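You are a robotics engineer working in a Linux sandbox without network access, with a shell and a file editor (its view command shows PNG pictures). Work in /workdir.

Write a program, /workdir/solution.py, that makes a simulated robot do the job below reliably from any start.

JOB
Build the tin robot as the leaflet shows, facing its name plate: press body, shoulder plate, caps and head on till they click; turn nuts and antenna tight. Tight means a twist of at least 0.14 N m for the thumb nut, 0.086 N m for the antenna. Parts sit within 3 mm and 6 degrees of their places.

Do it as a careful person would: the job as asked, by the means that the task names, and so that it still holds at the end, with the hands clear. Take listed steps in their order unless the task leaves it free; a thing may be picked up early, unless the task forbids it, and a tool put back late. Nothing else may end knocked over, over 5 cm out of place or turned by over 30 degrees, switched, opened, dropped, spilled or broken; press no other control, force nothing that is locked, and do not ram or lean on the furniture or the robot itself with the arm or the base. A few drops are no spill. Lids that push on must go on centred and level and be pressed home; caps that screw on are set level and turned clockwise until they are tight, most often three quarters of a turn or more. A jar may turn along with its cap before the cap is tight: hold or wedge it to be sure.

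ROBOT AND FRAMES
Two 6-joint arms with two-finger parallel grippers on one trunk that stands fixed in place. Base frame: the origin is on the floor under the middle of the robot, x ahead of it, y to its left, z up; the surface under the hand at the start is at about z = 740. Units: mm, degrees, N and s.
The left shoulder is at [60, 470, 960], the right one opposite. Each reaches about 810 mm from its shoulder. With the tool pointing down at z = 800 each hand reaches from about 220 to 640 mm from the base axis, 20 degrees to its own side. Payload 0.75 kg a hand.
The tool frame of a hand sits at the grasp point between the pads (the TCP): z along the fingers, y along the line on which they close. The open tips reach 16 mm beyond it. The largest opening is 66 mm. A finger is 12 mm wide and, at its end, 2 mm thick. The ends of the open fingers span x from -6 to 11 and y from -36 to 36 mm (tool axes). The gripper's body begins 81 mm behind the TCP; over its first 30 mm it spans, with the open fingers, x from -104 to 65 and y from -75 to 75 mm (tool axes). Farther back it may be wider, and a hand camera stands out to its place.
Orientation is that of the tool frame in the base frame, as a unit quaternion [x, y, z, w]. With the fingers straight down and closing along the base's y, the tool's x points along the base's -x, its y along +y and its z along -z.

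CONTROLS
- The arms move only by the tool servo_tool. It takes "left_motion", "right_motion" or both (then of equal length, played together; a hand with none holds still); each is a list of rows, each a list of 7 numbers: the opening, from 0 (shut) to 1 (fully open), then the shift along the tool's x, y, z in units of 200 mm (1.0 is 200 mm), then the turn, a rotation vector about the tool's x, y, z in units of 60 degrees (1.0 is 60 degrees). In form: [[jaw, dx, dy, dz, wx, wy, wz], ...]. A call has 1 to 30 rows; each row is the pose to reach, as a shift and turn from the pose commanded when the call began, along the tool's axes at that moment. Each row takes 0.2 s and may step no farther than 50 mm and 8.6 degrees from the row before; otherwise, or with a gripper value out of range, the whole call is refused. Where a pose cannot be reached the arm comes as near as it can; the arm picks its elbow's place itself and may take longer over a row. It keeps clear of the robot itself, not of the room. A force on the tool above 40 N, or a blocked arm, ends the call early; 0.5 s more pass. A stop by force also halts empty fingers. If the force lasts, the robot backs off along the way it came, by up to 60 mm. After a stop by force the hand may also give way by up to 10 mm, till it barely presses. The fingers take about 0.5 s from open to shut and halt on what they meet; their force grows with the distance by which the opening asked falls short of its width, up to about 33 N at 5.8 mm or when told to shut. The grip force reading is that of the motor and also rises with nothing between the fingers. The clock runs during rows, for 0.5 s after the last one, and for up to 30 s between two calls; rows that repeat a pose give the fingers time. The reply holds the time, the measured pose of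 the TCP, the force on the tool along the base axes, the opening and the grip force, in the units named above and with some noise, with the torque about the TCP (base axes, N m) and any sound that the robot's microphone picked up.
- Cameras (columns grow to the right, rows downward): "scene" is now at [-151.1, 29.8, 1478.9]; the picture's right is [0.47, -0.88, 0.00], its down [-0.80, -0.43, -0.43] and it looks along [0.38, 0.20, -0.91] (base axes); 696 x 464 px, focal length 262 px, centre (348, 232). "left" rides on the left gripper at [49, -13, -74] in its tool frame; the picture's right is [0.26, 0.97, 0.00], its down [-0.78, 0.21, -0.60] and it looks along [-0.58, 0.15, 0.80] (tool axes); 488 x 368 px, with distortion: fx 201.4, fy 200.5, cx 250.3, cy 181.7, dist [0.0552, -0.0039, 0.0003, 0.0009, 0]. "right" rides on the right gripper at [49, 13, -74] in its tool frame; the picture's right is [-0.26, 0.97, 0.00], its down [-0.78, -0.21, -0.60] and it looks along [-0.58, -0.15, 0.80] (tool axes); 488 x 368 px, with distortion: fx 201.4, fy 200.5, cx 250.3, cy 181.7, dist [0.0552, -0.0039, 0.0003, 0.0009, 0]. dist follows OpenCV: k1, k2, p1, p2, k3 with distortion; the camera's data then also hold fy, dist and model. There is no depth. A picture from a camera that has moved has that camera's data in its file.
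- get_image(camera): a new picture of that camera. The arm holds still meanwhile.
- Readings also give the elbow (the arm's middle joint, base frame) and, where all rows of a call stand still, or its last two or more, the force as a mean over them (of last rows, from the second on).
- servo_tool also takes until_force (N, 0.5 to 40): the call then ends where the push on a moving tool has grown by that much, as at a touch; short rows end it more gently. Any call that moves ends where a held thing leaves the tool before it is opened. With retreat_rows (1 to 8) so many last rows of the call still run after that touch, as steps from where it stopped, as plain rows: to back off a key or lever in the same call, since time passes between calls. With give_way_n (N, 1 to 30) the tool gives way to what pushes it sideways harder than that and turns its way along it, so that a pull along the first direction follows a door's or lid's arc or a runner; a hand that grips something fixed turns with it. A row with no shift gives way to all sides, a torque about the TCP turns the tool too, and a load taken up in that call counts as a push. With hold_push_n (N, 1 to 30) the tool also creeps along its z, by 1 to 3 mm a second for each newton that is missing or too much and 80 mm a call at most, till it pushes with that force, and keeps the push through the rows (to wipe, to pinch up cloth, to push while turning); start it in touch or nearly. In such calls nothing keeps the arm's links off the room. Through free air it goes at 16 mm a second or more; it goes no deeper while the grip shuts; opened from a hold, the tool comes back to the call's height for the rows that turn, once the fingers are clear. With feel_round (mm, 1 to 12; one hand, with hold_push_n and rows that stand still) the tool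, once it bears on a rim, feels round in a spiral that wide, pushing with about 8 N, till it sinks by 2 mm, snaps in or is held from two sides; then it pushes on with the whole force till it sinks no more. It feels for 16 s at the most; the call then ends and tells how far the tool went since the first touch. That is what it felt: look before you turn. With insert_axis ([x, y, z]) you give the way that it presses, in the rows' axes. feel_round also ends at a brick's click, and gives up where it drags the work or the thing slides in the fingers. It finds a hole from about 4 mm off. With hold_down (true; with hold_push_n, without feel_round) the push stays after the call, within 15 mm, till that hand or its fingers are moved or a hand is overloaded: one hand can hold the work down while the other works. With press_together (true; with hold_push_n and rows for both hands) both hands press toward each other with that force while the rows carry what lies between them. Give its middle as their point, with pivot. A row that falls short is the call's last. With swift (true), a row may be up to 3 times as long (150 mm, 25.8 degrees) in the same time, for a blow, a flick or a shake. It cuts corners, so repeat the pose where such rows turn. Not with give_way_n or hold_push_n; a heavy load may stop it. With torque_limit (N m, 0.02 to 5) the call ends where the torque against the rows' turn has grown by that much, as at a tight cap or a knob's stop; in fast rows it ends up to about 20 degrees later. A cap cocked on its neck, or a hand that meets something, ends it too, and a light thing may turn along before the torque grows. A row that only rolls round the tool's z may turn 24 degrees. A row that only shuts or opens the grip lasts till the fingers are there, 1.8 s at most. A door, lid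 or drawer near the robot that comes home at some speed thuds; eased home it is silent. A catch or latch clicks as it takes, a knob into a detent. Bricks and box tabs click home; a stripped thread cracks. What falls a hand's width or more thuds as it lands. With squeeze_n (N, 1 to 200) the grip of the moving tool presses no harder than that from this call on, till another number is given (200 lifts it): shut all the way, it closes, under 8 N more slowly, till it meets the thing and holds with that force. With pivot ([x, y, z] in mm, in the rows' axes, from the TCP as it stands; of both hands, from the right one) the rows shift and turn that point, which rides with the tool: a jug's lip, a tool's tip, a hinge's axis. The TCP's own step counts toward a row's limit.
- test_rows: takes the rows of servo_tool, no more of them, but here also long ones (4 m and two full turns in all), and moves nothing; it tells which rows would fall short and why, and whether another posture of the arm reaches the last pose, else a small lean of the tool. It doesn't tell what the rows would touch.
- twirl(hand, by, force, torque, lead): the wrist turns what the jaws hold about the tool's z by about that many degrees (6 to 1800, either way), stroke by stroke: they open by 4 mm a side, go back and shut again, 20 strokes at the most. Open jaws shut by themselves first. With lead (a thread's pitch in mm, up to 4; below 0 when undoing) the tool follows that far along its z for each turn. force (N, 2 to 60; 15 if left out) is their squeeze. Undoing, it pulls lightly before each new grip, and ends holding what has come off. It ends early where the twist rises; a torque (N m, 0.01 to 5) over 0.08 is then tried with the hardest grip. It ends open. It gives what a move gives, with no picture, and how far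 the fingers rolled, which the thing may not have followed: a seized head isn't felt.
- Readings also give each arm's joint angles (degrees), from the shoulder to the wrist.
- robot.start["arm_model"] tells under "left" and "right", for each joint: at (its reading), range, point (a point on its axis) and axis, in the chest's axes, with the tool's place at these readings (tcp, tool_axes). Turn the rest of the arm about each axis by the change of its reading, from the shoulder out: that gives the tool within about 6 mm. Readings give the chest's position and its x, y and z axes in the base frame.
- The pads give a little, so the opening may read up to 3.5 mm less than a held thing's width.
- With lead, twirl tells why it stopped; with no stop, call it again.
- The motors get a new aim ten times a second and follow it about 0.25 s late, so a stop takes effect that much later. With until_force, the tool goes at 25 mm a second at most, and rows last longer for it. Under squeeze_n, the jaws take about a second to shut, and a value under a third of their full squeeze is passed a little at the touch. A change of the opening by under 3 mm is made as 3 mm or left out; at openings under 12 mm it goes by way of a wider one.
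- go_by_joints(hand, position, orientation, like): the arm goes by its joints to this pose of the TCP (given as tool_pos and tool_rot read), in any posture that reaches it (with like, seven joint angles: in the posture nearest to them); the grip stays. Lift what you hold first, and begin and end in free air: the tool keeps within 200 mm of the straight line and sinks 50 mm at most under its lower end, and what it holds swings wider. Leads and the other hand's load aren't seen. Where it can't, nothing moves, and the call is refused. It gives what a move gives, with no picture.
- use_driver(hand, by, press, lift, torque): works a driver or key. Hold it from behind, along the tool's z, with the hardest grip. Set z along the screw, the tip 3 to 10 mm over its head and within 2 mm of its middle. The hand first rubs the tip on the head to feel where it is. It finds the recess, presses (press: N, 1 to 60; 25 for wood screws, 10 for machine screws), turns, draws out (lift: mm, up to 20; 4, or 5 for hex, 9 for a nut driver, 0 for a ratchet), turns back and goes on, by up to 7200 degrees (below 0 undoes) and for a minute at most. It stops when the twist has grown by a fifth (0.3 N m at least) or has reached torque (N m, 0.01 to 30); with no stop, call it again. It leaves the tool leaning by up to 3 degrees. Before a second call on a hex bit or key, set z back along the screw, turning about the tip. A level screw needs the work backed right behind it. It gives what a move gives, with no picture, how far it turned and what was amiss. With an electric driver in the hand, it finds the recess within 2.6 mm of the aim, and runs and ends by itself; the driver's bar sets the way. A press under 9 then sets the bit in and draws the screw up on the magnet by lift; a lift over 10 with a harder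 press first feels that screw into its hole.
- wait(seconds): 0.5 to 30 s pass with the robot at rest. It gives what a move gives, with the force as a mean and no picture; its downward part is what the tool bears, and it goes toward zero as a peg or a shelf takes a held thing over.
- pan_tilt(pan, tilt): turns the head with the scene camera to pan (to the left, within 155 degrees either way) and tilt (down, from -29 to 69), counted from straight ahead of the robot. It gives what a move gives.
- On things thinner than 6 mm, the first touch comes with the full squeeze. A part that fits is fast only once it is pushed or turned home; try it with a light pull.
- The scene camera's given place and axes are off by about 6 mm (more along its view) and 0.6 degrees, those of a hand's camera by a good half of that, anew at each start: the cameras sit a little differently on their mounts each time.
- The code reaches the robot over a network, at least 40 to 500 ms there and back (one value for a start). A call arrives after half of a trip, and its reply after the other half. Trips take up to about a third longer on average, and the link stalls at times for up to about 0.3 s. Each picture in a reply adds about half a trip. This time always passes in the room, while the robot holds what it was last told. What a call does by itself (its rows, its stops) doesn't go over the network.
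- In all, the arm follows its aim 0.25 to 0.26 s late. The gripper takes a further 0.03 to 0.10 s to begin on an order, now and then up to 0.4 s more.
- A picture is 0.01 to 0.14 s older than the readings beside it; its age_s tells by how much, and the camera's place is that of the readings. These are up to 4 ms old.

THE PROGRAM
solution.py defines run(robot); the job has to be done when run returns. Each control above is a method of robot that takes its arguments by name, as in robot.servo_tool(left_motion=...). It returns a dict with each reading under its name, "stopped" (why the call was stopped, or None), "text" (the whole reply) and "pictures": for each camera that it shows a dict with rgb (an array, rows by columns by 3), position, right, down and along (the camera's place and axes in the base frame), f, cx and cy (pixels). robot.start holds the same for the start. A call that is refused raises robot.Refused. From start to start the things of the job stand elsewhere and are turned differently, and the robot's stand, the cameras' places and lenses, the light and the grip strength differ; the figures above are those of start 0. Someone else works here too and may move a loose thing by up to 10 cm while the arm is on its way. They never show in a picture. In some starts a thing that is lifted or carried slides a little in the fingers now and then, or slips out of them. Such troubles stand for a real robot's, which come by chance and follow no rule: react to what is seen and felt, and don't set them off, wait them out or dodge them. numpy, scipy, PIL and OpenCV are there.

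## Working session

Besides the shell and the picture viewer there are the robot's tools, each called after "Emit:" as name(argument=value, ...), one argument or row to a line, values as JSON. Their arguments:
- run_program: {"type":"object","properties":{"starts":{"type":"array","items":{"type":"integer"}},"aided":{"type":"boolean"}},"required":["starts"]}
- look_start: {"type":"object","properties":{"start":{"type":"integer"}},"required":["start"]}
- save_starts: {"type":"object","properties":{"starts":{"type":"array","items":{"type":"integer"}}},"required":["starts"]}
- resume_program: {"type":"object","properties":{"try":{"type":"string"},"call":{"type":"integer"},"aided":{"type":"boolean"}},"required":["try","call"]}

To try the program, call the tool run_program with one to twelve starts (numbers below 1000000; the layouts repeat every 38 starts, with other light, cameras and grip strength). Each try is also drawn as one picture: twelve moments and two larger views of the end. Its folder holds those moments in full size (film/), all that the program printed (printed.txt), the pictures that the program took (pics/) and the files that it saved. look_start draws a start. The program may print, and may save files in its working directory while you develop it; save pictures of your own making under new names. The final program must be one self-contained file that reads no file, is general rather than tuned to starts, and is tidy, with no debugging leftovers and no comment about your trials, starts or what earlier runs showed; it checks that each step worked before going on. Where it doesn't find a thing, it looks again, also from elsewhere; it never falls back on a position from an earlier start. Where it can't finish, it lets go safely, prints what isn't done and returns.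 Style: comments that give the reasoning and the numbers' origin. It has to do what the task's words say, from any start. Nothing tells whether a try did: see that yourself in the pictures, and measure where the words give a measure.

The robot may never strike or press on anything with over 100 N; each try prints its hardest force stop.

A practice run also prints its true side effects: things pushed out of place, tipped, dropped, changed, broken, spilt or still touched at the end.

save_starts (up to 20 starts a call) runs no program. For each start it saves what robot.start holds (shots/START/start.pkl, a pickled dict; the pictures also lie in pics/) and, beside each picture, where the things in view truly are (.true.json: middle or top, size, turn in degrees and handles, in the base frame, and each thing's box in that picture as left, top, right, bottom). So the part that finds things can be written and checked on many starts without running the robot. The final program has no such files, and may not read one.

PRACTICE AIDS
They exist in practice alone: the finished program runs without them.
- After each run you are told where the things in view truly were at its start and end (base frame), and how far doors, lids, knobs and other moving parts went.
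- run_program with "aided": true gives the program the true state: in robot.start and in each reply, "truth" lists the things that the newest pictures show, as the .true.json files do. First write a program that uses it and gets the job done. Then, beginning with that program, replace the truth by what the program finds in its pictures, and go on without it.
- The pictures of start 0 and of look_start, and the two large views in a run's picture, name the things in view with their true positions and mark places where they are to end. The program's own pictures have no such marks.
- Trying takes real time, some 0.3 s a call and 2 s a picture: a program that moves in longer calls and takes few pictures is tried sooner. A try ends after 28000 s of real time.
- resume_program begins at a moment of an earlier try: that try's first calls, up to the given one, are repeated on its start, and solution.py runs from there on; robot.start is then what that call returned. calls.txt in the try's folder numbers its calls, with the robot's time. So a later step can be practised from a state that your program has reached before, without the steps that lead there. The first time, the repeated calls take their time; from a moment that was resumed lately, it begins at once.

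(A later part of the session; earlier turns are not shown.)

View /workdir/m2.png

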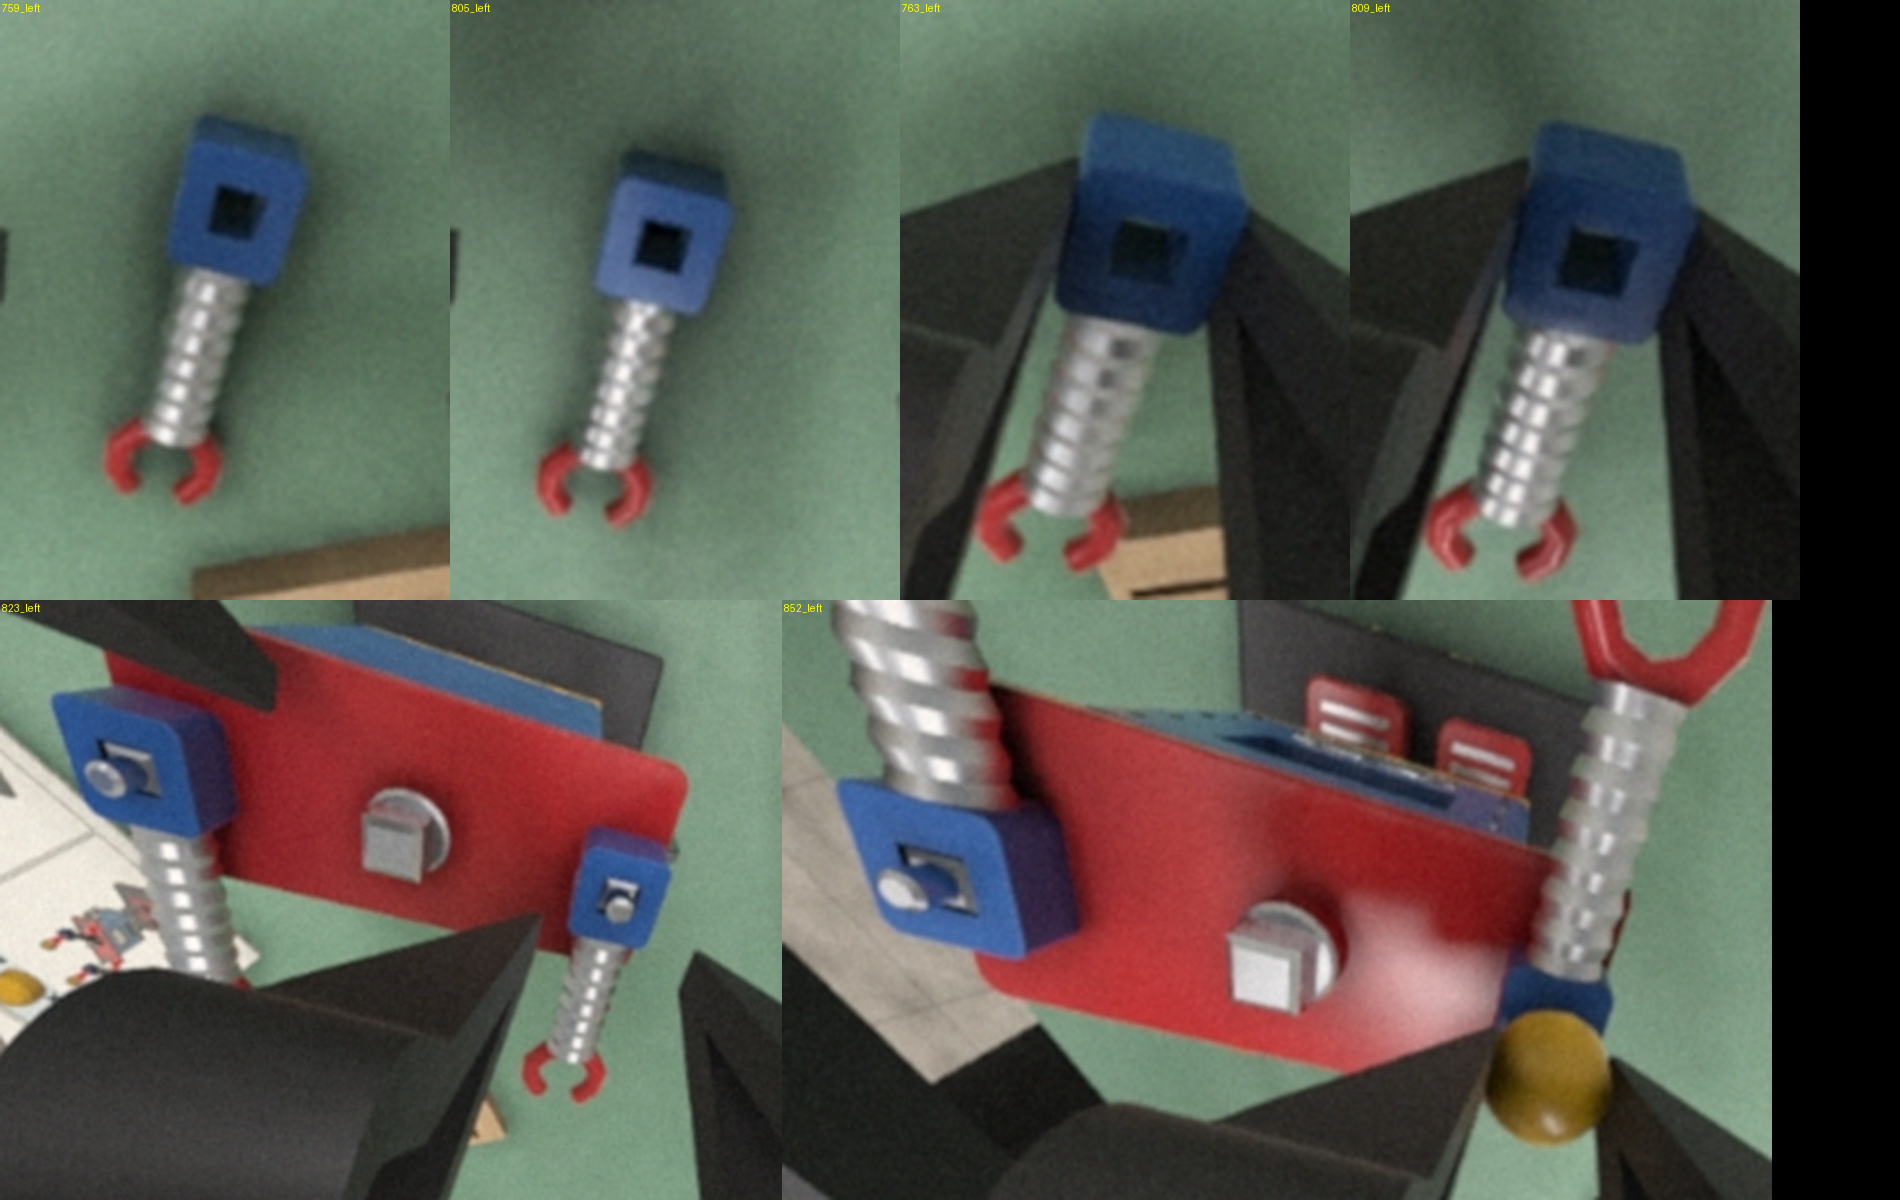

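View /workdir/m1.png

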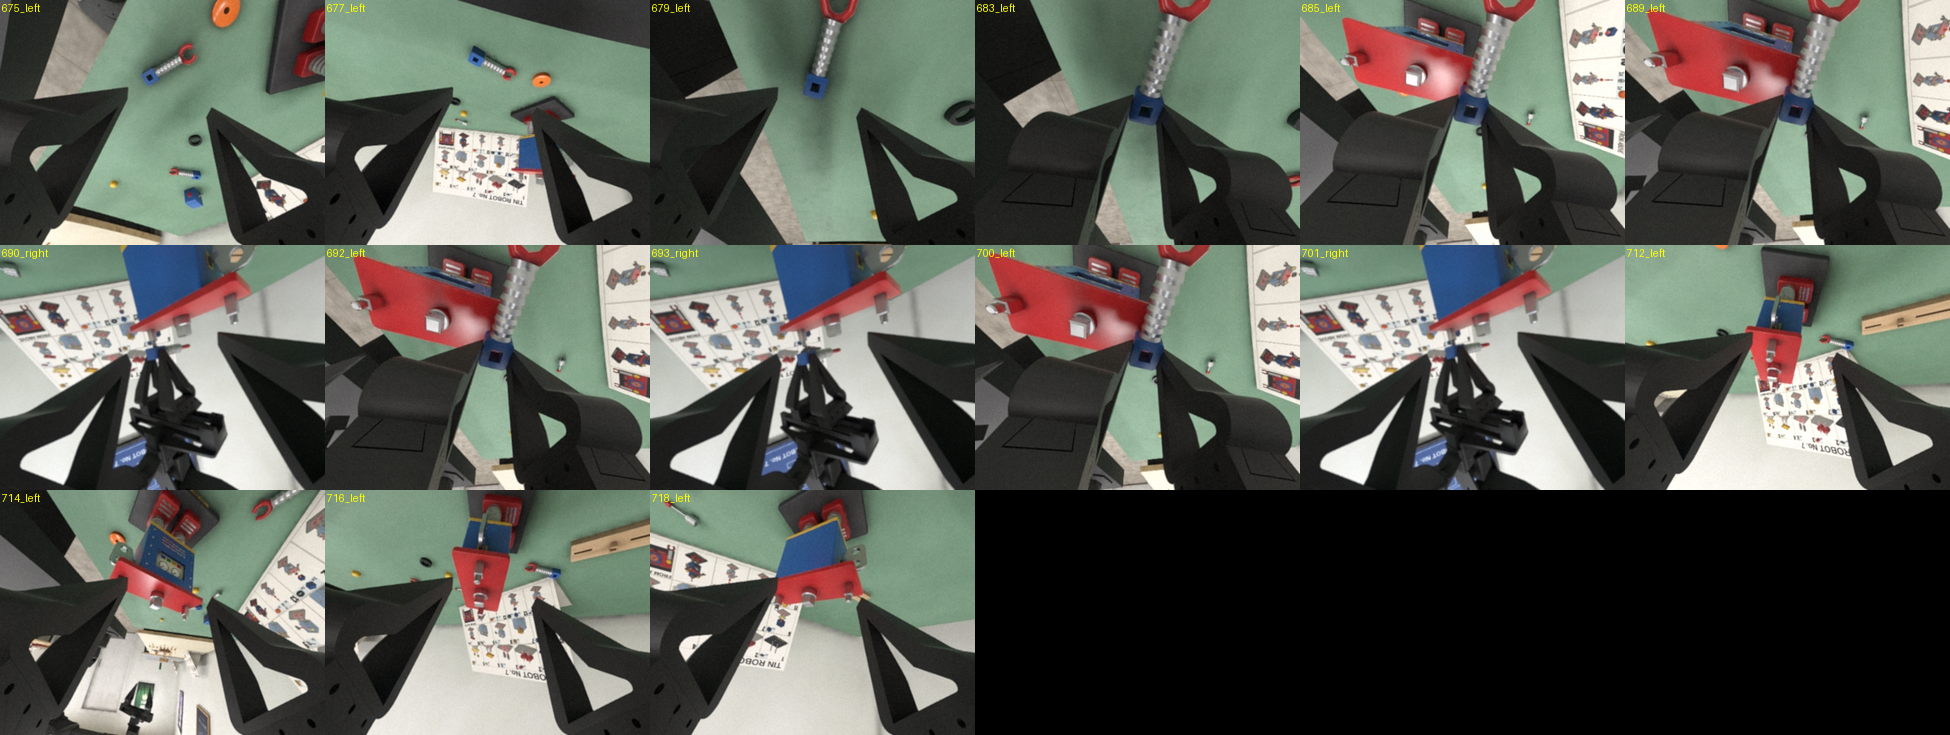

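```bash
cd /workdir && sed -n 1,420p src/i_build.py
```

```text
# ---------------------------------------------------------------------------
# Building: the left hand puts each part on while the right hand's camera watches from the side.
# ---------------------------------------------------------------------------

class Step:
    """One part's place in its host's frame. It goes in along `way`; `gates` are the distances
    from its place at which a hole has to meet a pin."""

    def __init__(self, kind, host, seat, gates, finish=None, stop=0.0, torque=0.0, way=-Z):
        self.kind, self.host, self.seat, self.gates = kind, host, shift(*seat), gates
        self.finish, self.stop, self.way, self.torque = finish, stop, way, torque
        # A wide part that is blocked at one end swings in the fingers, and so lets the hand sink some way too.
        self.deep = 3.3 if kind in ('body', 'shoulder') else 2.3
        # How far in a part has to be to be pressed or let go; the panel slides down the rest of its slot by itself.
        self.enough = gates[-1] - 3 if finish == 'press' else gates[-1] - 7 if kind == 'panel' else stop + 2.5
        self.part, self.spin, self.pushes, self.begun, self.done = None, 0, 0, False, False


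# The leaflet's order. The places follow from the parts' sizes: each rests on the one before.
STEPS = (
    [('foot', 'stand', (s * 22, -5.6, 15.5), (84.5, 73, 8.5)) for s in BOTH]
    + [('leg', 'stand', (s * 22, 6, 31.5), (68.5, 57)) for s in BOTH]
    + [('hip', 'stand', (0, 6, 77.5), (22.5, 11))]
    + [('nut', 'stand', (s * 22, 6, 88.5), (11.5,), 'screw', 6.2, 0.14) for s in BOTH]
    + [('body', 'hip', (0, 0, 5), (6.5,), 'press', 1),
       ('motor', 'body', (0, 3.8, 29), (43, 16.4)),
       ('key', 'body', (57.4, 3.8, 47.3), (37.3, 15.3), None, 0, 0, -X),
       ('panel', 'body', (0, -21.6, 30), (42, 35), None, 19),
       ('shoulder', 'body', (0, 0, 65.8), (6.2,), 'press')]
    + [('arm', 'shoulder', (s * 52, 0, 11.8), (23.6, 15.8)) for s in BOTH]
    + [('cap', 'shoulder', (s * 52, 0, 27.6), (7.8,), 'press') for s in BOTH]
    + [('ring', 'shoulder', (0, 0, 11.8), (21, 9.3)),
       ('head', 'shoulder', (0, 0, 22.8), (10,), 'press'),
       ('crown', 'head', (0, 0, 37.6), (17.6,)),
       ('antenna', 'head', (0, 0, 47.8), (7.4,), 'screw', 4, 0.086)])
# Where the fingertips can push on a part that has to click, and their opening there.
PUSHES = {'body': ((0, 2.6, 29), 0), 'shoulder': ((0, 0, 11.8), 30), 'cap': ((0, 0, 15.8), 0), 'head': ((0, 0, 37), 18)}


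class Swollen:
    """A shape with 10 mm to spare round it."""

    def __init__(self, shape):
        self.shape = shape

    def gaps(self, points, radii):
        return self.shape.gaps(points, radii + 10)


class Builder(Handler):
    HOVER = 7.0     # A part is lined up this far before its first gate.
    SWEEP = 93.0    # Half the stand's diagonal, with 12 mm to spare.

    def __init__(self, robot):
        super().__init__(robot)
        self.steps = [Step(*step) for step in STEPS]

    def built(self, kind):
        return next(part for part in self.kit if part.kind == kind and part.built)

    def corridor(self, start, end):
        """The room that the stand sweeps, turning as it may."""
        sweep = Shape(rod(2 * self.SWEEP, 0, 100, BLACK))
        return [(shift(*point, TABLE_Z), sweep) for point in np.linspace(start, end, 2 + int(np.linalg.norm(end - start) / 40))]

    def within(self, part, shapes):
        balls = moved(part.T, part.shape.balls)
        return any(shape.gaps(apply(inv(T), balls[:, :3]), balls[:, 3]).min() < 0 for T, shape in shapes)

    def rack_gap(self, *corners):
        """How near the stand comes to the rack on ways through these points; sliding swings its corners by a third as far."""
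        stand, rack = self.built('stand'), self.first('rack')
        corners = np.broadcast_arrays(stand.T[:2, 3], *corners)
        way = np.concatenate([np.linspace(a, b, 12) for a, b in zip(corners, corners[1:])])
        if not rack.guess:
            return np.full(way.shape[1], 99.0)
        slid = np.linalg.norm(np.diff(way, axis=0, prepend=way[:1]), axis=2).cumsum(0)
        edge = apply(rack.T, list(product(np.linspace(-75, 75, 9), (-22, 22), [0])))[:, :2]
        seen = np.abs((edge - way[:, :, None]) @ stand.T[:2, :2])
        square = np.linalg.norm(np.maximum(seen - stand.shape.high[:2], 0), axis=3).min(2)
        return np.maximum(square - slid / 3, np.linalg.norm(seen, axis=3).min(2) - self.SWEEP)[1:].min(0)

    def choose_site(self):
        """Where to build, and where to slide the stand next; the rack has to stay, so the way may lead round it.

        Twirling needs an upright hand, which reaches 560 mm at the antenna's height."""
        here = self.built('stand').T[:2, 3]
        grid = np.stack(np.meshgrid(np.arange(280, 600, 10.0), np.arange(-50, 350, 10.0)), -1).reshape(-1, 2)
        grid = np.r_[[here], grid[self.beyond_table(grid) < -90]]
        left, right = (np.linalg.norm(grid - arm.linkage.shoulder[:2], axis=1) for arm in self.arms)
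        length = np.linalg.norm(grid - here, axis=1)
        costs = (0.02 * np.maximum(left - 460, 0) + 0.02 * np.maximum(right - 780, 0) + 0.003 * length + (length > 0)
                 + 100 * ((left > 515) | (left < 340) | (right > 860)) + 2 * (self.rack_gap(grid) < 5) * (length > 0))
        costs += 0.012 * np.maximum(self.beyond_table(grid) + 170, 0)       # What falls should stay on the table.
        # The key goes in from 115 mm to the side, where the hand must still be able to lean either way.
        key = np.linalg.norm(grid + 115 * self.built('stand').T[:2, 0] - self.left.linkage.shoulder[:2], axis=1)
        costs += 0.04 * np.maximum(key - 515, 0)
        # The right hand passes its parts over at the table's front edge, midway between the arms: that has to stay free.
        front = -self.table[np.argmin(self.table[:, 0]), 2] / self.table[:, 0].min()
        costs += 0.06 * np.maximum(220 - np.linalg.norm(grid - [max(front + 60, 300), 0], axis=1), 0)
        way = np.linspace(np.broadcast_to(here, grid.shape), grid, 12)
        for part in self.parts:
            if part.host is None and not part.built:
                gaps = cdist(way.reshape(-1, 2), apply(part.T, part.shape.balls[:, :3])[:, :2]).min(1).reshape(12, -1)
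                if part.kind == 'rack':
                    costs += 2 * ramp(gaps[-1], 170, 100) + 30 * ramp(gaps[-1], 110, 80) * (length > 0)
                else:
                    costs += 0.3 * ramp(gaps[-1], 170, 100) + (gaps.min(0) < 100) * (length > 0)
        hemmed = np.zeros(len(grid))
        for T, shape in self.fixtures:
            P = apply(inv(T), np.c_[grid, np.full(len(grid), TABLE_Z + 10)])
            hemmed += 0.2 * (30 - shape.gaps(P, np.full(len(P), 150.0)))
        site = grid[np.argmin(costs + hemmed)]
        if self.rack_gap([site])[0] > 5:
            return site, site
        costs = (0.003 * (length + np.linalg.norm(grid - site, axis=1)) + 0.1 * np.maximum(15 - self.rack_gap(grid, site), 0)
                 + 0.02 * np.maximum(left - 620, 0) + 0.1 * hemmed + 100 * (length < 40))
        return site, grid[np.argmin(costs)]

    def drag_stand(self, site):
        """The stand outweighs the hand's payload, so it is slid by the foot of its leading rod."""
        arm, stand = self.left, self.built('stand')
        way = np.r_[site - stand.T[:2, 3], 0]
        ahead = max(GRIPS['stand'], key=lambda grip: stand.T[:3, :3] @ grip.centre @ way)

        def aslant(grasp):
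            return abs(np.cross(stand.T[:3, :3] @ grasp.across, unit(way))[2])

        others = self.obstacles([stand])
        holds = list(islice(self.holds(arm, stand, stand.T, others, [
            g for g in grasps('stand') if g.grip is ahead and abs(g.tilt) >= 20]), 120))
        holds.sort(key=lambda hold: hold[0] - 0.8 * min(abs(hold[1].tilt), 30) + 60 * aslant(hold[1]))
        for share, (_, grasp) in product((1, 0.7, 0.4), holds):
            # A pull along the pads makes the rod creep out of them within some 110 mm; a pull across them doesn't.
            pull = way * min(share, 80 / (aslant(grasp) * np.linalg.norm(way) + 1))
            if all(self.room(arm, stand, shift(*(pull * t)) @ stand.T, grasp, others) for t in (1, 0.5)):
                note('drag', pull, grasp.spin, grasp.tilt, aslant(grasp))
                if self.close_on(arm, stand, grasp):
                    start = arm.T
                    arm.glide(shift(*pull) @ start, step=10)
                    self.lay(stand, shift(*((arm.T - start)[:3, 3] * [1, 1, 0])) @ stand.T, 8, 15)
                    arm.grip(grasp.gape)
                    arm.glide(arm.T @ shift(0, 0, -self.BACK), raised(arm.T @ shift(0, 0, -self.BACK), 45))
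                    self.travel(arm, self.viewpoint(arm, stand.centre, (0, 25, -25), (0, 12, 25)), Arm.FULL)
                    self.sight(arm, stand, 24)
                return
        raise Trouble('the left hand can not get at the stand')

    def survey_stand(self):
        """Views of the stand from several sides place it, and teach both arms their true poses near it."""
        stand = self.built('stand')
        for arm in self.arms:
            facing = heading(stand.centre - arm.linkage.shoulder)
            views = [(0, 10, 260), (-70, 0, 210), (70, 0, 210), (0, 0, 170)] if arm is self.left else [(0, 35, 260), (-45, 45, 230), (45, 45, 230)]
            for yaw, pitch, distance in views:
                q = arm.posture(self.aimed(arm, stand.centre, downward(stand.centre, facing + yaw, pitch), distance))
                if q is not None and self.gaps(arm, arm.balls(q), self.obstacles(), ()).min() > 15:
                    self.travel(arm, q, Arm.FULL)
                    self.sight(arm, stand, 24)
            self.park(arm)

    def prepare_site(self):
        stand = self.built('stand')
        for _ in range(9):
            site, stop = self.choose_site()
            note('site', site, stop, stand.T[:2, 3], heading(stand.T[:3, 0]))
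            if np.linalg.norm(site - stand.T[:2, 3]) < 25:
                break
            corridor = self.corridor(stand.T[:2, 3], stop) + self.corridor(stop, site)
            for part in self.loose():
                if self.within(part, corridor):
                    self.fetch(part, self.upright_grasps(part), corridor)
            self.drag_stand(stop)
        self.survey_stand()
        self.clear_shadow()

    def clear_shadow(self):
        """Moves away the parts that no hand could get at once the robot has grown beside them."""
        stand, fixtures = self.built('stand'), self.fixtures
        places, robot = {'stand': stand.T}, []
        for step in self.steps:
            places[step.kind] = places[step.host] @ step.seat
            for part in self.loose():
                if part.kind == step.kind:
                    finals, others = self.upright_grasps(part), self.loose()
                    try:
                        self.fixtures = fixtures + robot
                        shadowed = self.next_move(part, finals, (), others) is None
                    finally:
                        self.fixtures = fixtures
                    if shadowed:
                        note('shadowed', part.kind, part.centre)
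                        self.fetch(part, finals, [(stand.T, Shape(rod(300, 0, 250, BLACK)))])
            robot.append((places[step.kind], Swollen(SHAPES[step.kind])))

    def goal(self, step, distance=0.0, spin=0.0):
        """The pose that the step's part is to have, this far before its place."""
        return self.built(step.host).T @ shift(*(-step.way * distance)) @ step.seat @ turn(Z, spin)

    def stroke(self, step, H, grip, spin, spare):
        """How good it is to put the part on with the tool at H in its frame; None if it can't be done.

        A plan keeps some degrees and millimetres to `spare`, since the part will sit a little otherwise in the hand."""
        arm, way, stop = self.left, [], step.stop + grip.short
        for distance in (step.gates[0] + 20, step.gates[0], (step.gates[0] + stop) / 2, stop):
            way.append(arm.posture(self.goal(step, distance, spin) @ H, way[-1] if way else None, spare))
            if way[-1] is None:
                return None
        balls = np.concatenate([arm.balls(q, grip.width + 6) for q in way])
        gap = self.gaps(arm, balls, self.obstacles([step.part]), ()).min()
        if gap < spare - 4.5:
            return None
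        # The other camera sees most when it looks between the fingers; a twirl needs the wrist's roll both ways.
        side = (self.goal(step, 0, spin) @ H)[:3, 0] @ unit((self.goal(step)[:3, 3] - self.right.linkage.shoulder) * [1, 1, 0])
        return 2 * min(gap, 8) + 8 * abs(side) - abs(way[0][5]) / (6 if step.finish == 'screw' else 20), way[0]

    def best_spin(self, step, H, grip, spare):
        options = [(self.stroke(step, H, grip, spin, spare), spin) for spin in range(0, 360, REPEAT.get(step.kind, 360))]
        return max(((found[0], spin) for found, spin in options if found), default=(0, None))[1]

    def final_grasps(self, step):
        @cache
        def serves(grip, spin, tilt):
            return self.best_spin(step, Grasp(grip, spin, tilt).H, grip, 3.5) is not None

        steepest = 30 if step.kind in RACKED else 0
        return [g for g in grasps(step.kind) if g.grip.final and abs(g.tilt) <= steepest + 20 * g.grip.flat
                and serves(g.grip, g.spin % REPEAT.get(step.kind, 360), g.tilt)]

    def tool_at(self, step, distance, offset=np.zeros(6)):
        """The tool's pose that holds the part this far before its place, off by a small step in the host's axes."""
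        goal = self.goal(step, distance)
        return goal @ from_step(offset) @ turn(Z, step.spin) @ inv(step.part.T) @ self.left.T

    def whereabouts(self, step):
        """How far the part is before its place, and its step from the line that it should go along."""
        error = to_step(inv(self.goal(step)) @ step.part.T @ turn(Z, -step.spin))
        distance = -error[:3] @ step.way
        error[:3] += distance * step.way
        return distance, error

    def push(self, step):
        return -self.left.force @ self.goal(step)[:3, :3] @ step.way

    def neighbours(self, step):
        """What is measured along with the step's part: its host first."""
        host = self.built(step.host)
        return [host] + [part for part in self.parts if part.built and part is not host and part is not step.part
                         and np.linalg.norm(part.centre - self.goal(step)[:3, 3]) < part.shape.radius + 45]

    def line_up(self, step, viewers, distance):
        """Holds the part still, this far before its place, and measures it and the host with both cameras."""
        arm = self.left
        for _ in range(3):
            self.gauge(viewers, step.part, self.neighbours(step))
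            if not self.robot_seen:
                raise Trouble('the stand is not where it was')
            now, error = self.whereabouts(step)
            note('  lined up', now, error, np.sqrt(np.diag(self.belief.doubt([Back(link) for link in self.built(step.host).chain[::-1]] + step.part.chain))))
            if np.linalg.norm(error[:3]) < 2.5 and np.linalg.norm(error[3:]) < 2 and abs(now - distance) < 4:
                return
            arm.land(self.tool_at(step, distance + 8), self.tool_at(step, distance), 2)

    def peck(self, step, gate, offset):
        """Tries the gate straight on; returns how deep the part went, and where. A blocked part presses with some 9 N."""
        # Winding the joints back draws the part out by another 3 mm, and it has to stay within the gate before.
        start = min([gate + 5] + [before - 5.5 for before in step.gates if before > gate])
        self.left.land(self.tool_at(step, start, offset), self.tool_at(step, gate - 4.2, offset), 1.6, free=False)
        distance, error = self.whereabouts(step)
        note('  peck depth %.1f push %.1f' % (gate - distance, self.push(step)), error, offset[:3])
        if 0.5 < gate - distance < step.deep:
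            # It is on a chamfer or in a tight hole, and gets twice the push.
            self.left.glide(self.tool_at(step, gate - 8, offset), step=2)
            note('  twice depth %.1f push %.1f' % (gate - self.whereabouts(step)[0], self.push(step)))
        return gate - self.whereabouts(step)[0], error[:3]

    def enter(self, step, gate, viewers):
        """Gets the hole onto its pin. A blocked peck makes the spots round it less likely; the next goes to the likeliest.

        The cameras are right to some 0.5 mm, seldom worse than 2 mm, and a landing scatters by 0.6 mm.
        Returns False if something stops the part well before the gate."""
        across = np.array([axis for axis in np.eye(3) if not axis @ step.way])
        spots = self.lead[:3] + np.array(list(product(np.linspace(-3, 3, 25), repeat=2))) @ across

        def near(points):
            return np.exp(-cdist(points, spots, 'sqeuclidean') / 2 / 0.6 ** 2)

        odds, drift = (1.5 + cdist([self.lead[:3]], spots, 'sqeuclidean')[0]) ** -2.5, np.zeros(3)
        for count in range(1, 25):
            self.lead[:3] = spots[np.argmax(near(spots) @ odds)]
            depth, spot = self.peck(step, gate, self.lead - np.r_[drift, 0, 0, 0])
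            if not -4 < depth < step.deep:
                self.lead[:3] -= drift
                return depth > 0
            # A chamfer or a pin may have kept the part from the spot that it was sent to, so both lose some of their odds.
            odds *= (1 - 0.6 * near([spot])[0]) * (1 - 0.3 * near([self.lead[:3]])[0])
            drift = np.clip(drift + 0.3 * np.clip(spot - self.lead[:3], -1.5, 1.5), -1.5, 1.5)
            if count % 6 == 0 or depth > 1.6:
                # The pecks may have shifted the part in the fingers.
                self.left.glide(self.tool_at(step, gate + 4), step=4)
                self.gauge(viewers, step.part, self.neighbours(step))
        raise Trouble('the %s does not go in' % step.kind)

    def slide(self, step, distance):
        arm = self.left
        arm.glide(self.tool_at(step, distance, self.lead), step=4)
        note('  slid', distance, *self.whereabouts(step), self.push(step))

    def present(self, part):
        """The hand that holds a flat part sees it edge on, so the other camera is shown its face."""
        arm, spot = self.left, self.built('stand').T[:3, 3] + 215 * Z
        facing = heading(spot - self.right.linkage.shoulder)
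        postures = [arm.posture(downward(spot, facing + yaw)) for yaw in (-75, -105, 75, 105)]
        self.travel(arm, min((q for q in postures if q is not None), key=lambda q: abs(q[5])))
        if self.watch(self.right, part.centre, [part]):
            self.belief.loosen(part.guess, [1, 0, 2, 0, 3, 0])
            self.gauge([self.right], part, enough=0.8)

    def approach(self, step):
        """Brings the held part before its first gate, and the right camera beside it."""
        arm, part = self.left, step.part
        if part.kind in RACKED and not arm.grasp.grip.flat:
            self.present(part)
        H = inv(part.T) @ arm.T
        spin = self.best_spin(step, H, arm.grasp.grip, 0.5)
        if spin is None:
            raise Trouble('the %s can not go on as it is held' % part.kind)
        step.spin, gate = spin, step.gates[0]
        self.travel(arm, self.stroke(step, H, arm.grasp.grip, step.spin, 0.5)[1])
        self.gauge([arm], part, self.neighbours(step))
        arm.land(self.tool_at(step, gate + 16), self.tool_at(step, gate + self.HOVER), 2)
        postures = [arm.posture(self.tool_at(step, d), None, 0.5) for d in (gate / 2, step.stop, gate + 25)]
        point = apply(self.goal(step, 0.7 * gate), part.shape.centre * [1, 1, 0])
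        watched = self.watch(self.right, point, [part, self.built(step.host)], [q for q in postures if q is not None])
        return [arm] + [self.right] * watched

    def feed(self, step, viewers):
        end, self.lead = step.stop + self.left.grasp.grip.short, np.zeros(6)
        if step.kind == 'panel':
            self.tuck_panel(step)
        else:
            for gate in step.gates:
                if self.whereabouts(step)[0] > gate + 8:
                    self.slide(step, gate + 4)
                tucked = step.kind == 'motor' and gate == step.gates[-1] and self.tuck_motor(step)
                if not tucked and not self.enter(step, gate, viewers):
                    return
            self.slide(step, end - 1.5)
        if not step.finish and end + 1.5 < self.whereabouts(step)[0] < step.gates[-1] - 4:
            self.slide(step, end - 6)       # The soft arm needs more lead against a tight hole.

    def corner_first(self, step, slope):
        """Returns a function for the tool's pose with the part tilted onto one of its front corners.

        That corner is the one which leaves the arm the most room; x counts toward its side."""
        def poses(side):
            corner = shift(side * step.part.shape.high[0], step.part.shape.low[1])
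            return lambda distance, x, y, share: self.tool_at(step, distance, to_step(
                shift(side * x, y) @ corner @ turn(Y, side * share * slope[1]) @ turn(X, share * slope[0]) @ inv(corner)))

        return min(map(poses, BOTH), key=lambda at: at(step.gates[0], 0, 0, 1)[2, 2]
                   + 9 * (self.left.posture(at(step.gates[0], 0, 0, 1.2)) is None))

    def tuck_motor(self, step):
        """The motor's pocket is square-edged and narrower than a landing's scatter. So a corner of the motor dips
        3 mm into it and slides to the pocket's corner, whose walls guide the rest. Returns whether it went in."""
        arm, gate, at = self.left, step.gates[-1], self.corner_first(step, (7, 5))
        for _ in range(3):
            arm.land(at(gate + 5, -3, 3, 1), at(gate - 3.5, -3, 3, 1), 2, free=False)
            note('  tuck', *self.whereabouts(step), arm.force)
            arm.glide(at(gate - 4, 3, -3, 1), at(gate - 5, 3, -3, 0), at(gate - 9, 1, -1, 0), step=1.5)
            note('  tuck', *self.whereabouts(step), arm.force)
            if self.whereabouts(step)[0] < gate - 3:
                return True
        return False

    def tuck_panel(self, step):
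        """The panel's slot leaves it 0.5 mm each way, and a corner that catches would swing it in the fingers.

        So one corner goes in first, leaning on the front wall and then on the slot's end, which guide the rest."""
        arm, (wall, slot), at = self.left, step.gates, self.corner_first(step, (0, 12))
        arm.land(at(wall + 8, -4, 1.5, 1), at(slot + 3.5, -4, 1.5, 1), 2, free=False)
        note('  tuck', *self.whereabouts(step), arm.force)
        arm.glide(at(slot + 3.5, -4, -1.8, 1), at(slot - 5, -4, -1.5, 1), step=1.5)
        note('  tuck', *self.whereabouts(step), arm.force)
        arm.glide(at(slot - 5, 1.5, -1.2, 0.75), at(slot - 5, 2.2, -1, 0), at(slot - 10, 1, -0.5, 0), at(step.stop, 0, 0, 0), step=1.5)
        note('  tuck', *self.whereabouts(step), arm.force)

    def put_on(self, step):
        """Brings the part onto its pins, and checks with both cameras that it has not just slid in the fingers."""
        arm, part = self.left, step.part
        for _ in range(3):
            viewers = self.approach(step)
            self.line_up(step, viewers, step.gates[0] + self.HOVER)
            # A click can't be undone, so the faces get a last look from the side.
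            if part.kind in PATCHES and not np.allclose(self.read_faces(viewers[-1], part)[0], np.eye(4)):
                raise Trouble('the %s is held the wrong way round' % part.kind)
            self.feed(step, viewers)
            self.belief.loosen(part.guess, [0.5, 0, 1.5, 0, 3, 0])
            self.gauge(viewers, part, self.neighbours(step))
            distance, error = self.whereabouts(step)
            note('  in place', distance, error)
            if step.finish == 'press' and arm.clicked:
                return viewers
            # Of a key that is in, only half of its round wing shows, which tells its angle poorly.
            if (distance < step.enough + arm.grasp.grip.short and np.linalg.norm(error[:3]) < 3
                    and np.linalg.norm(error[3:]) < (20 if part.kind == 'key' else 6)):
                return viewers
            if not self.draw_out(step):
                break
        raise Trouble('the %s stops %.0f mm short of its place' % (part.kind, distance))

    def pull(self, step):
        """Takes the held part back off its pins. Returns False if it is caught there.

        A pull on a caught part would lift the stand. It shows as the arm staying behind in the first 10 mm."""
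        arm, start, distance = self.left, self.left.T, self.whereabouts(step)[0]
        way = self.goal(step)[:3, :3] @ step.way
```

```bash
cd /workdir && sed -n 420,652p src/i_build.py; sed -n 683,714p runs/080_start210/calls.txt
```

```text
        way = self.goal(step)[:3, :3] @ step.way
        arm.glide(shift(*(-10 * way)) @ start, step=3)
        if self.whereabouts(step)[0] < distance + 4.5:
            arm.glide(start, step=3)
            return False
        arm.glide(shift(*(-way * max(step.gates[0] + self.HOVER + 5 - distance, 12))) @ start, step=6)
        return True

    def draw_out(self, step):
        """Pulls the held part off, unless a thread or a catch has it. Returns False, with the hand empty, if it stays."""
        fast = self.left.clicked if step.finish == 'press' else step.finish and self.whereabouts(step)[0] < step.stop + 1.5
        if not fast and self.pull(step):
            return True
        note('  caught', self.whereabouts(step)[0])
        self.leave(step)
        return False

    def seat(self, step, spread, distance=0.0):
        """From now on the step's part counts as a piece of the robot."""
        self.put(step.part, self.built(step.host), shift(*(-step.way * distance)) @ step.seat, spread)
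        step.part.built, step.spin = True, 0

    def leave(self, step):
        """Lets go of the part in its place."""
        arm, grip = self.left, self.left.grasp.grip
        self.seat(step, [0.7, 0.7, 1.5, 0.7, 0.7, 2.5], step.stop if step.finish == 'screw' else grip.short)
        self.let_go(arm, grip.width + (5 if grip.short else 10), max(step.gates[0] - 20, 0) + 35)

    def locate(self, step, viewers):
        """Measures the part where it sits, or else higher up on its pins. Returns False if it is seen at neither."""
        part, others = step.part, self.neighbours(step)
        self.belief.loosen(self.built('stand').guess, [0.5, 0.5, 0, 0, 0, 0.4])
        for viewer in viewers:
            viewer.shoot()
        start, before, results = self.belief.save(), self.whereabouts(step)[0], []
        for distance in [before, *np.arange(0, step.gates[0] + 4, 4)]:
            self.belief.restore(start)
            if results:
                self.belief.loosen(part.guess, [1, 1, 2, 2, 2, 4])
                part.guess.move([*step.way * (before - distance), 0, 0, 0])
            results.append((self.fit(viewers, [part] + others, (8, 4, 2))[part], self.belief.save()))
            if results[-1][0] > 0.6 or len(results) == 1 and part in self.hidden:
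                self.belief.restore(results[-1][1])
                note('placed', step.kind, results[-1][0], *self.whereabouts(step))
                return True
        found, best = max(results, key=lambda result: result[0] + 0.08 * (result is results[0]))
        self.belief.restore(best)
        note('placed', step.kind, found, *self.whereabouts(step))
        return found > FOUND

    def misfit(self, step):
        """How far the part is off its place, as a share of the 3 mm and 6 degrees that the job allows.

        The head's and the arms' play adds to that of the plate and the hip under them, so it counts for more."""
        distance, error = self.whereabouts(step)
        error[5] *= 1.4 if step.kind in SWINGING else REPEAT.get(step.kind) != ROUND
        if step.kind == 'key':
            error[[2, 4]] = 0       # Its wing sinks as far as the hole's play allows, whatever is done.
        return max(math.hypot(distance, *error[:3]) / 3, np.linalg.norm(error[3:]) / 6)

    def hover(self, step):
        """Brings the open hand over a part that sits on the robot. Returns False if there is no room to grip it."""
        arm, part = self.left, step.part
        steepest = 50 if step.kind in (*SWINGING, 'key') else 20 * (step.kind in RACKED)
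        options = [Grasp(g.grip, g.spin, g.tilt, room=10) for g in grasps(part.kind)
                   if abs(g.tilt) <= steepest and not g.skew and (g.grip.final or step.kind == 'arm')]
        for _, grasp in self.best_holds(arm, part, self.obstacles([part, part.host]), options):
            self.park(self.right)
            self.travel(arm, arm.posture(part.T @ grasp.H @ shift(0, 0, -self.BACK), None, 0.5), Arm.FULL)
            arm.grasp = grasp
            return True
        return False

    def take_hold(self, step):
        T = step.part.T @ self.left.grasp.H
        self.left.land(T @ shift(0, 0, -30), T, 4, self.left.grasp.gape)

    def nudge(self, step, excess):
        """Grips the part and moves it to its place, and farther by a share `excess`, as the fingers and the pile give."""
        arm, part = self.left, step.part
        self.take_hold(step)
        arm.grip(0)
        distance, error = self.whereabouts(step)
        error[5] *= REPEAT.get(step.kind) != ROUND
        arm.glide(self.tool_at(step, -1.5 - 0.5 * max(distance, 0), -error * [0, 0, 0, 0, 0, excess]), step=2)
        note('  nudged', step.kind, distance, error, arm.force)
        self.seat(step, [0.7, 0.7, 1.5, 1, 1, 3])
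        self.let_go(arm, arm.grasp.gape, self.BACK)

    def measure(self, step):
        """Locates a part on the robot with the left camera. The key is viewed from the side, as only its rim shows from above."""
        if step.kind == 'key':
            self.park(self.right)
            self.watch(self.left, step.part.centre, [step.part, self.built(step.host)])
            self.belief.loosen(step.part.guess, [3, 0, 0, 0, 0, 0])
        else:
            self.hover(step)
        return self.locate(step, [self.left])

    def verify(self, step, viewers):
        """Sees to it that a part that was let go sits in its place. Returns False if it isn't there at all."""
        if viewers and self.locate(step, viewers) and self.misfit(step) < 0.6:
            return True
        excess, before = -0.2, 0.0
        for nudges in range(5):
            if not self.measure(step):
                return False
            if self.misfit(step) < 0.6 or nudges == 4 or not self.hover(step):
                break
            if step.kind == 'key':
                self.look([self.left], self.neighbours(step), reaches=(8, 4, 2))
            # The excess grows while the part stays turned the same way, and is dropped once it has overshot.
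            angle = self.whereabouts(step)[1][5]
            excess, before = (excess + 0.7) * (angle * before >= 0), angle
            self.nudge(step, excess)
        if self.misfit(step) > 1:
            print('The %s could not be set quite in its place.' % step.kind)
        return True

    def take_off(self, step):
        """Pulls at a part that doesn't seem to get fast. Returns whether it came off; it is then set down on the table."""
        arm, part = self.left, step.part
        arm.grip(0, squeeze_n=200)
        self.put(part, arm, inv(arm.T) @ part.T, [1.2, 0.3, 0.8, 1.5, 2, 1], arm.grasp.grip.pad)
        part.built, arm.failures = False, 0
        if not self.pull(step):
            self.seat(step, [0.3, 0.3, 1, 0.3, 0.3, 1])
            return False
        self.put_away(arm)
        return True

    def follow_stand(self, step, spin):
        """A stroke may rock the stand along by some millimetres and turn it, so it is measured anew."""
        self.belief.loosen(self.built('stand').guess, [2, 2, 0, 0, 0, spin])
        self.belief.loosen(step.part.guess, [0, 0, 1, 0, 0, 0])
        self.look([self.left], self.neighbours(step) + [step.part], reaches=(12, 8, 4, 2), search=16)
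        return self.robot_seen

    def screw(self, step):
        """Runs the part down its thread in strokes of the wrist, then tightens it by the torque that is read."""
        arm = self.left
        width, sense, slipped, idle = arm.grasp.grip.width, arm.linkage.sign, False, 0
        arm.grip(width + 14)
        self.park(self.right)
        for _ in range(18):
            if not arm.sure:
                arm.regain_aim()
            arm.roll(-165 - sense * arm.aim[5], 23.5)
            if not self.follow_stand(step, 1.5):
                raise Trouble('the stand is not where it was')
            # With the fingertips where its bottom began, the pads hold the part all the way down its thread.
            # The wrist's axis is near the pads' edge, where a part that gets tight may be squeezed out;
            # so on the last two turns it is taken nearer their middle.
            axis, last = self.goal(step), self.whereabouts(step)[0] < 1.8
            ahead = unit(np.cross(arm.T[:3, 1], -axis[:3, 2]))
            T = pose(apply(axis, [0, 0, step.stop + 16.2]), np.c_[ahead, np.cross(ahead, axis[:3, 2]), -axis[:3, 2]])
            T = T @ shift(-2.5 if slipped else -1.3 * last)
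            arm.land(raised(T, 6), T, 2, free=False)
            arm.lean = np.zeros(6)
            # This squeeze holds twice the torque that ends a stroke, and slips before it harms the thread.
            arm.play([arm.command(arm.posture(T, None, 0.5), arm.lean)] * 3, 0, squeeze_n=round(380 / width))
            # A stop comes 0.25 s late, so the last strokes are slower.
            by, rate = (270, 9) if last else (300, 16)
            stopped = slipped or arm.roll(by, rate, torque_limit=0.08)
            note('  stroke', self.whereabouts(step)[0], arm.T[:3, 3] - T[:3, 3], arm.opening, arm.q[5], arm.twist, stopped)
            if stopped and self.tighten(step):
                self.let_go(arm, width + 14, 40)
                if not self.follow_stand(step, 5):
                    self.check_stand()
                return
            slipped, idle = arm.opening < width - 3.5, idle + (last and not stopped)
            if idle > 4 and not slipped and step.kind == 'nut':
                # A nut that fell may stand upside down, which doesn't show. It then spins without taking the thread.
                if self.take_off(step):
                    self.lay(step.part, step.part.T @ shift(0, 0, step.part.shape.high[2]) @ UNDER)
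                    raise Trouble('the nut does not take the thread')
                idle = 0
            arm.grip(width + 14)
        raise Trouble('the %s does not get tight' % step.kind)

    def tighten(self, step):
        """The wrist's own friction reads as up to 0.08 N m, and the reading scatters by 0.03 N m."""
        arm, twists = self.left, []
        least = arm.grasp.grip.width - 3.5
        if arm.opening > least:
            arm.grip(0, squeeze_n=200)
        while arm.opening > least:
            if len(twists) > 1 and np.mean(twists[-2:]) > step.torque + 0.12:
                return True
            if len(twists) == 9 or abs(arm.aim[5]) > 170:
                break
            arm.roll(3, 1.5)
            twists.append(arm.twist)
            note('  twist', arm.twist, arm.q[5], arm.aim[5], arm.opening)
        return False

    def press(self, step, T):
        """Pushes harder and harder with the tool at T, till there is a click or the hand slides past the part's place.

        Push fits take up to 25 N; the push stays under the 40 N at which the robot stops by itself."""
        arm = self.left
        way = self.goal(step)[:3, :3] @ step.way
        rest = arm.command(arm.posture(T, None, 0.5), arm.lean)
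        for force in range(14, 60, 7):
            if not arm.clicked and self.push(step) < 31 and (arm.T - T)[:3, 3] @ way < 2.5:
                arm.play([rest + arm.bend(way * force)] * 2)
                note('  press', force, *self.whereabouts(step), arm.force, (arm.T - T)[:3, 3])
        T = shift(*way * max((arm.T - T)[:3, 3] @ way, 0)) @ T
        arm.play([arm.command(arm.posture(T, None, 0.5), arm.lean)])

    def push_home(self, step):
        """A fit may be tighter than the pads' friction; the fingertips then push on the part from above."""
        arm, (point, jaw) = self.left, PUSHES[step.kind]
        if not self.hover(step):
            raise Trouble('the left hand can not get at the %s again' % step.kind)
        if not self.locate(step, [arm]):
            return
        step.pushes += 1
        if step.pushes % 3:
            T = self.goal(step) @ pose(point, arm.grasp.H) @ shift(-3.6, 0, -16.2)
            arm.grip(jaw)
            arm.land(raised(T, 50), T, 4, free=False)
            self.press(step, T)
            arm.glide(raised(T, 60), step=12)
            if not arm.clicked:
                raise Trouble('the %s does not click' % step.kind)
        else:
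            # Either its click was missed, or it is not the way round that it seemed to be. A pull tells which.
            self.take_hold(step)
            if self.take_off(step):
                self.lose(step.part)
                raise Trouble('the %s does not take hold' % step.kind)
            self.let_go(arm, arm.grasp.gape, self.BACK)
683 1145.9 s get_image
684 1148.1 s get_image
685 1150.8 s servo_tool
686 1151.9 s pan_tilt
687 1152.0 s get_image
688 1154.8 s servo_tool
689 1154.8 s get_image
690 1160.5 s servo_tool
691 1160.6 s get_image
692 1161.7 s servo_tool
693 1162.5 s servo_tool
694 1163.3 s go_by_joints
695 1167.8 s servo_tool
696 1167.9 s get_image
697 1168.2 s get_image
698 1173.6 s servo_tool
699 1173.7 s get_image
700 1175.9 s servo_tool
701 1176.9 s servo_tool
702 1178.3 s servo_tool
703 1178.3 s get_image
704 1183.8 s servo_tool
705 1183.9 s get_image
706 1186.2 s servo_tool
707 1187.1 s servo_tool
708 1188.5 s servo_tool
709 1189.8 s servo_tool
710 1189.9 s get_image
711 1192.2 s servo_tool
712 1193.1 s servo_tool
713 1194.6 s servo_tool
714 1194.7 s get_image
```

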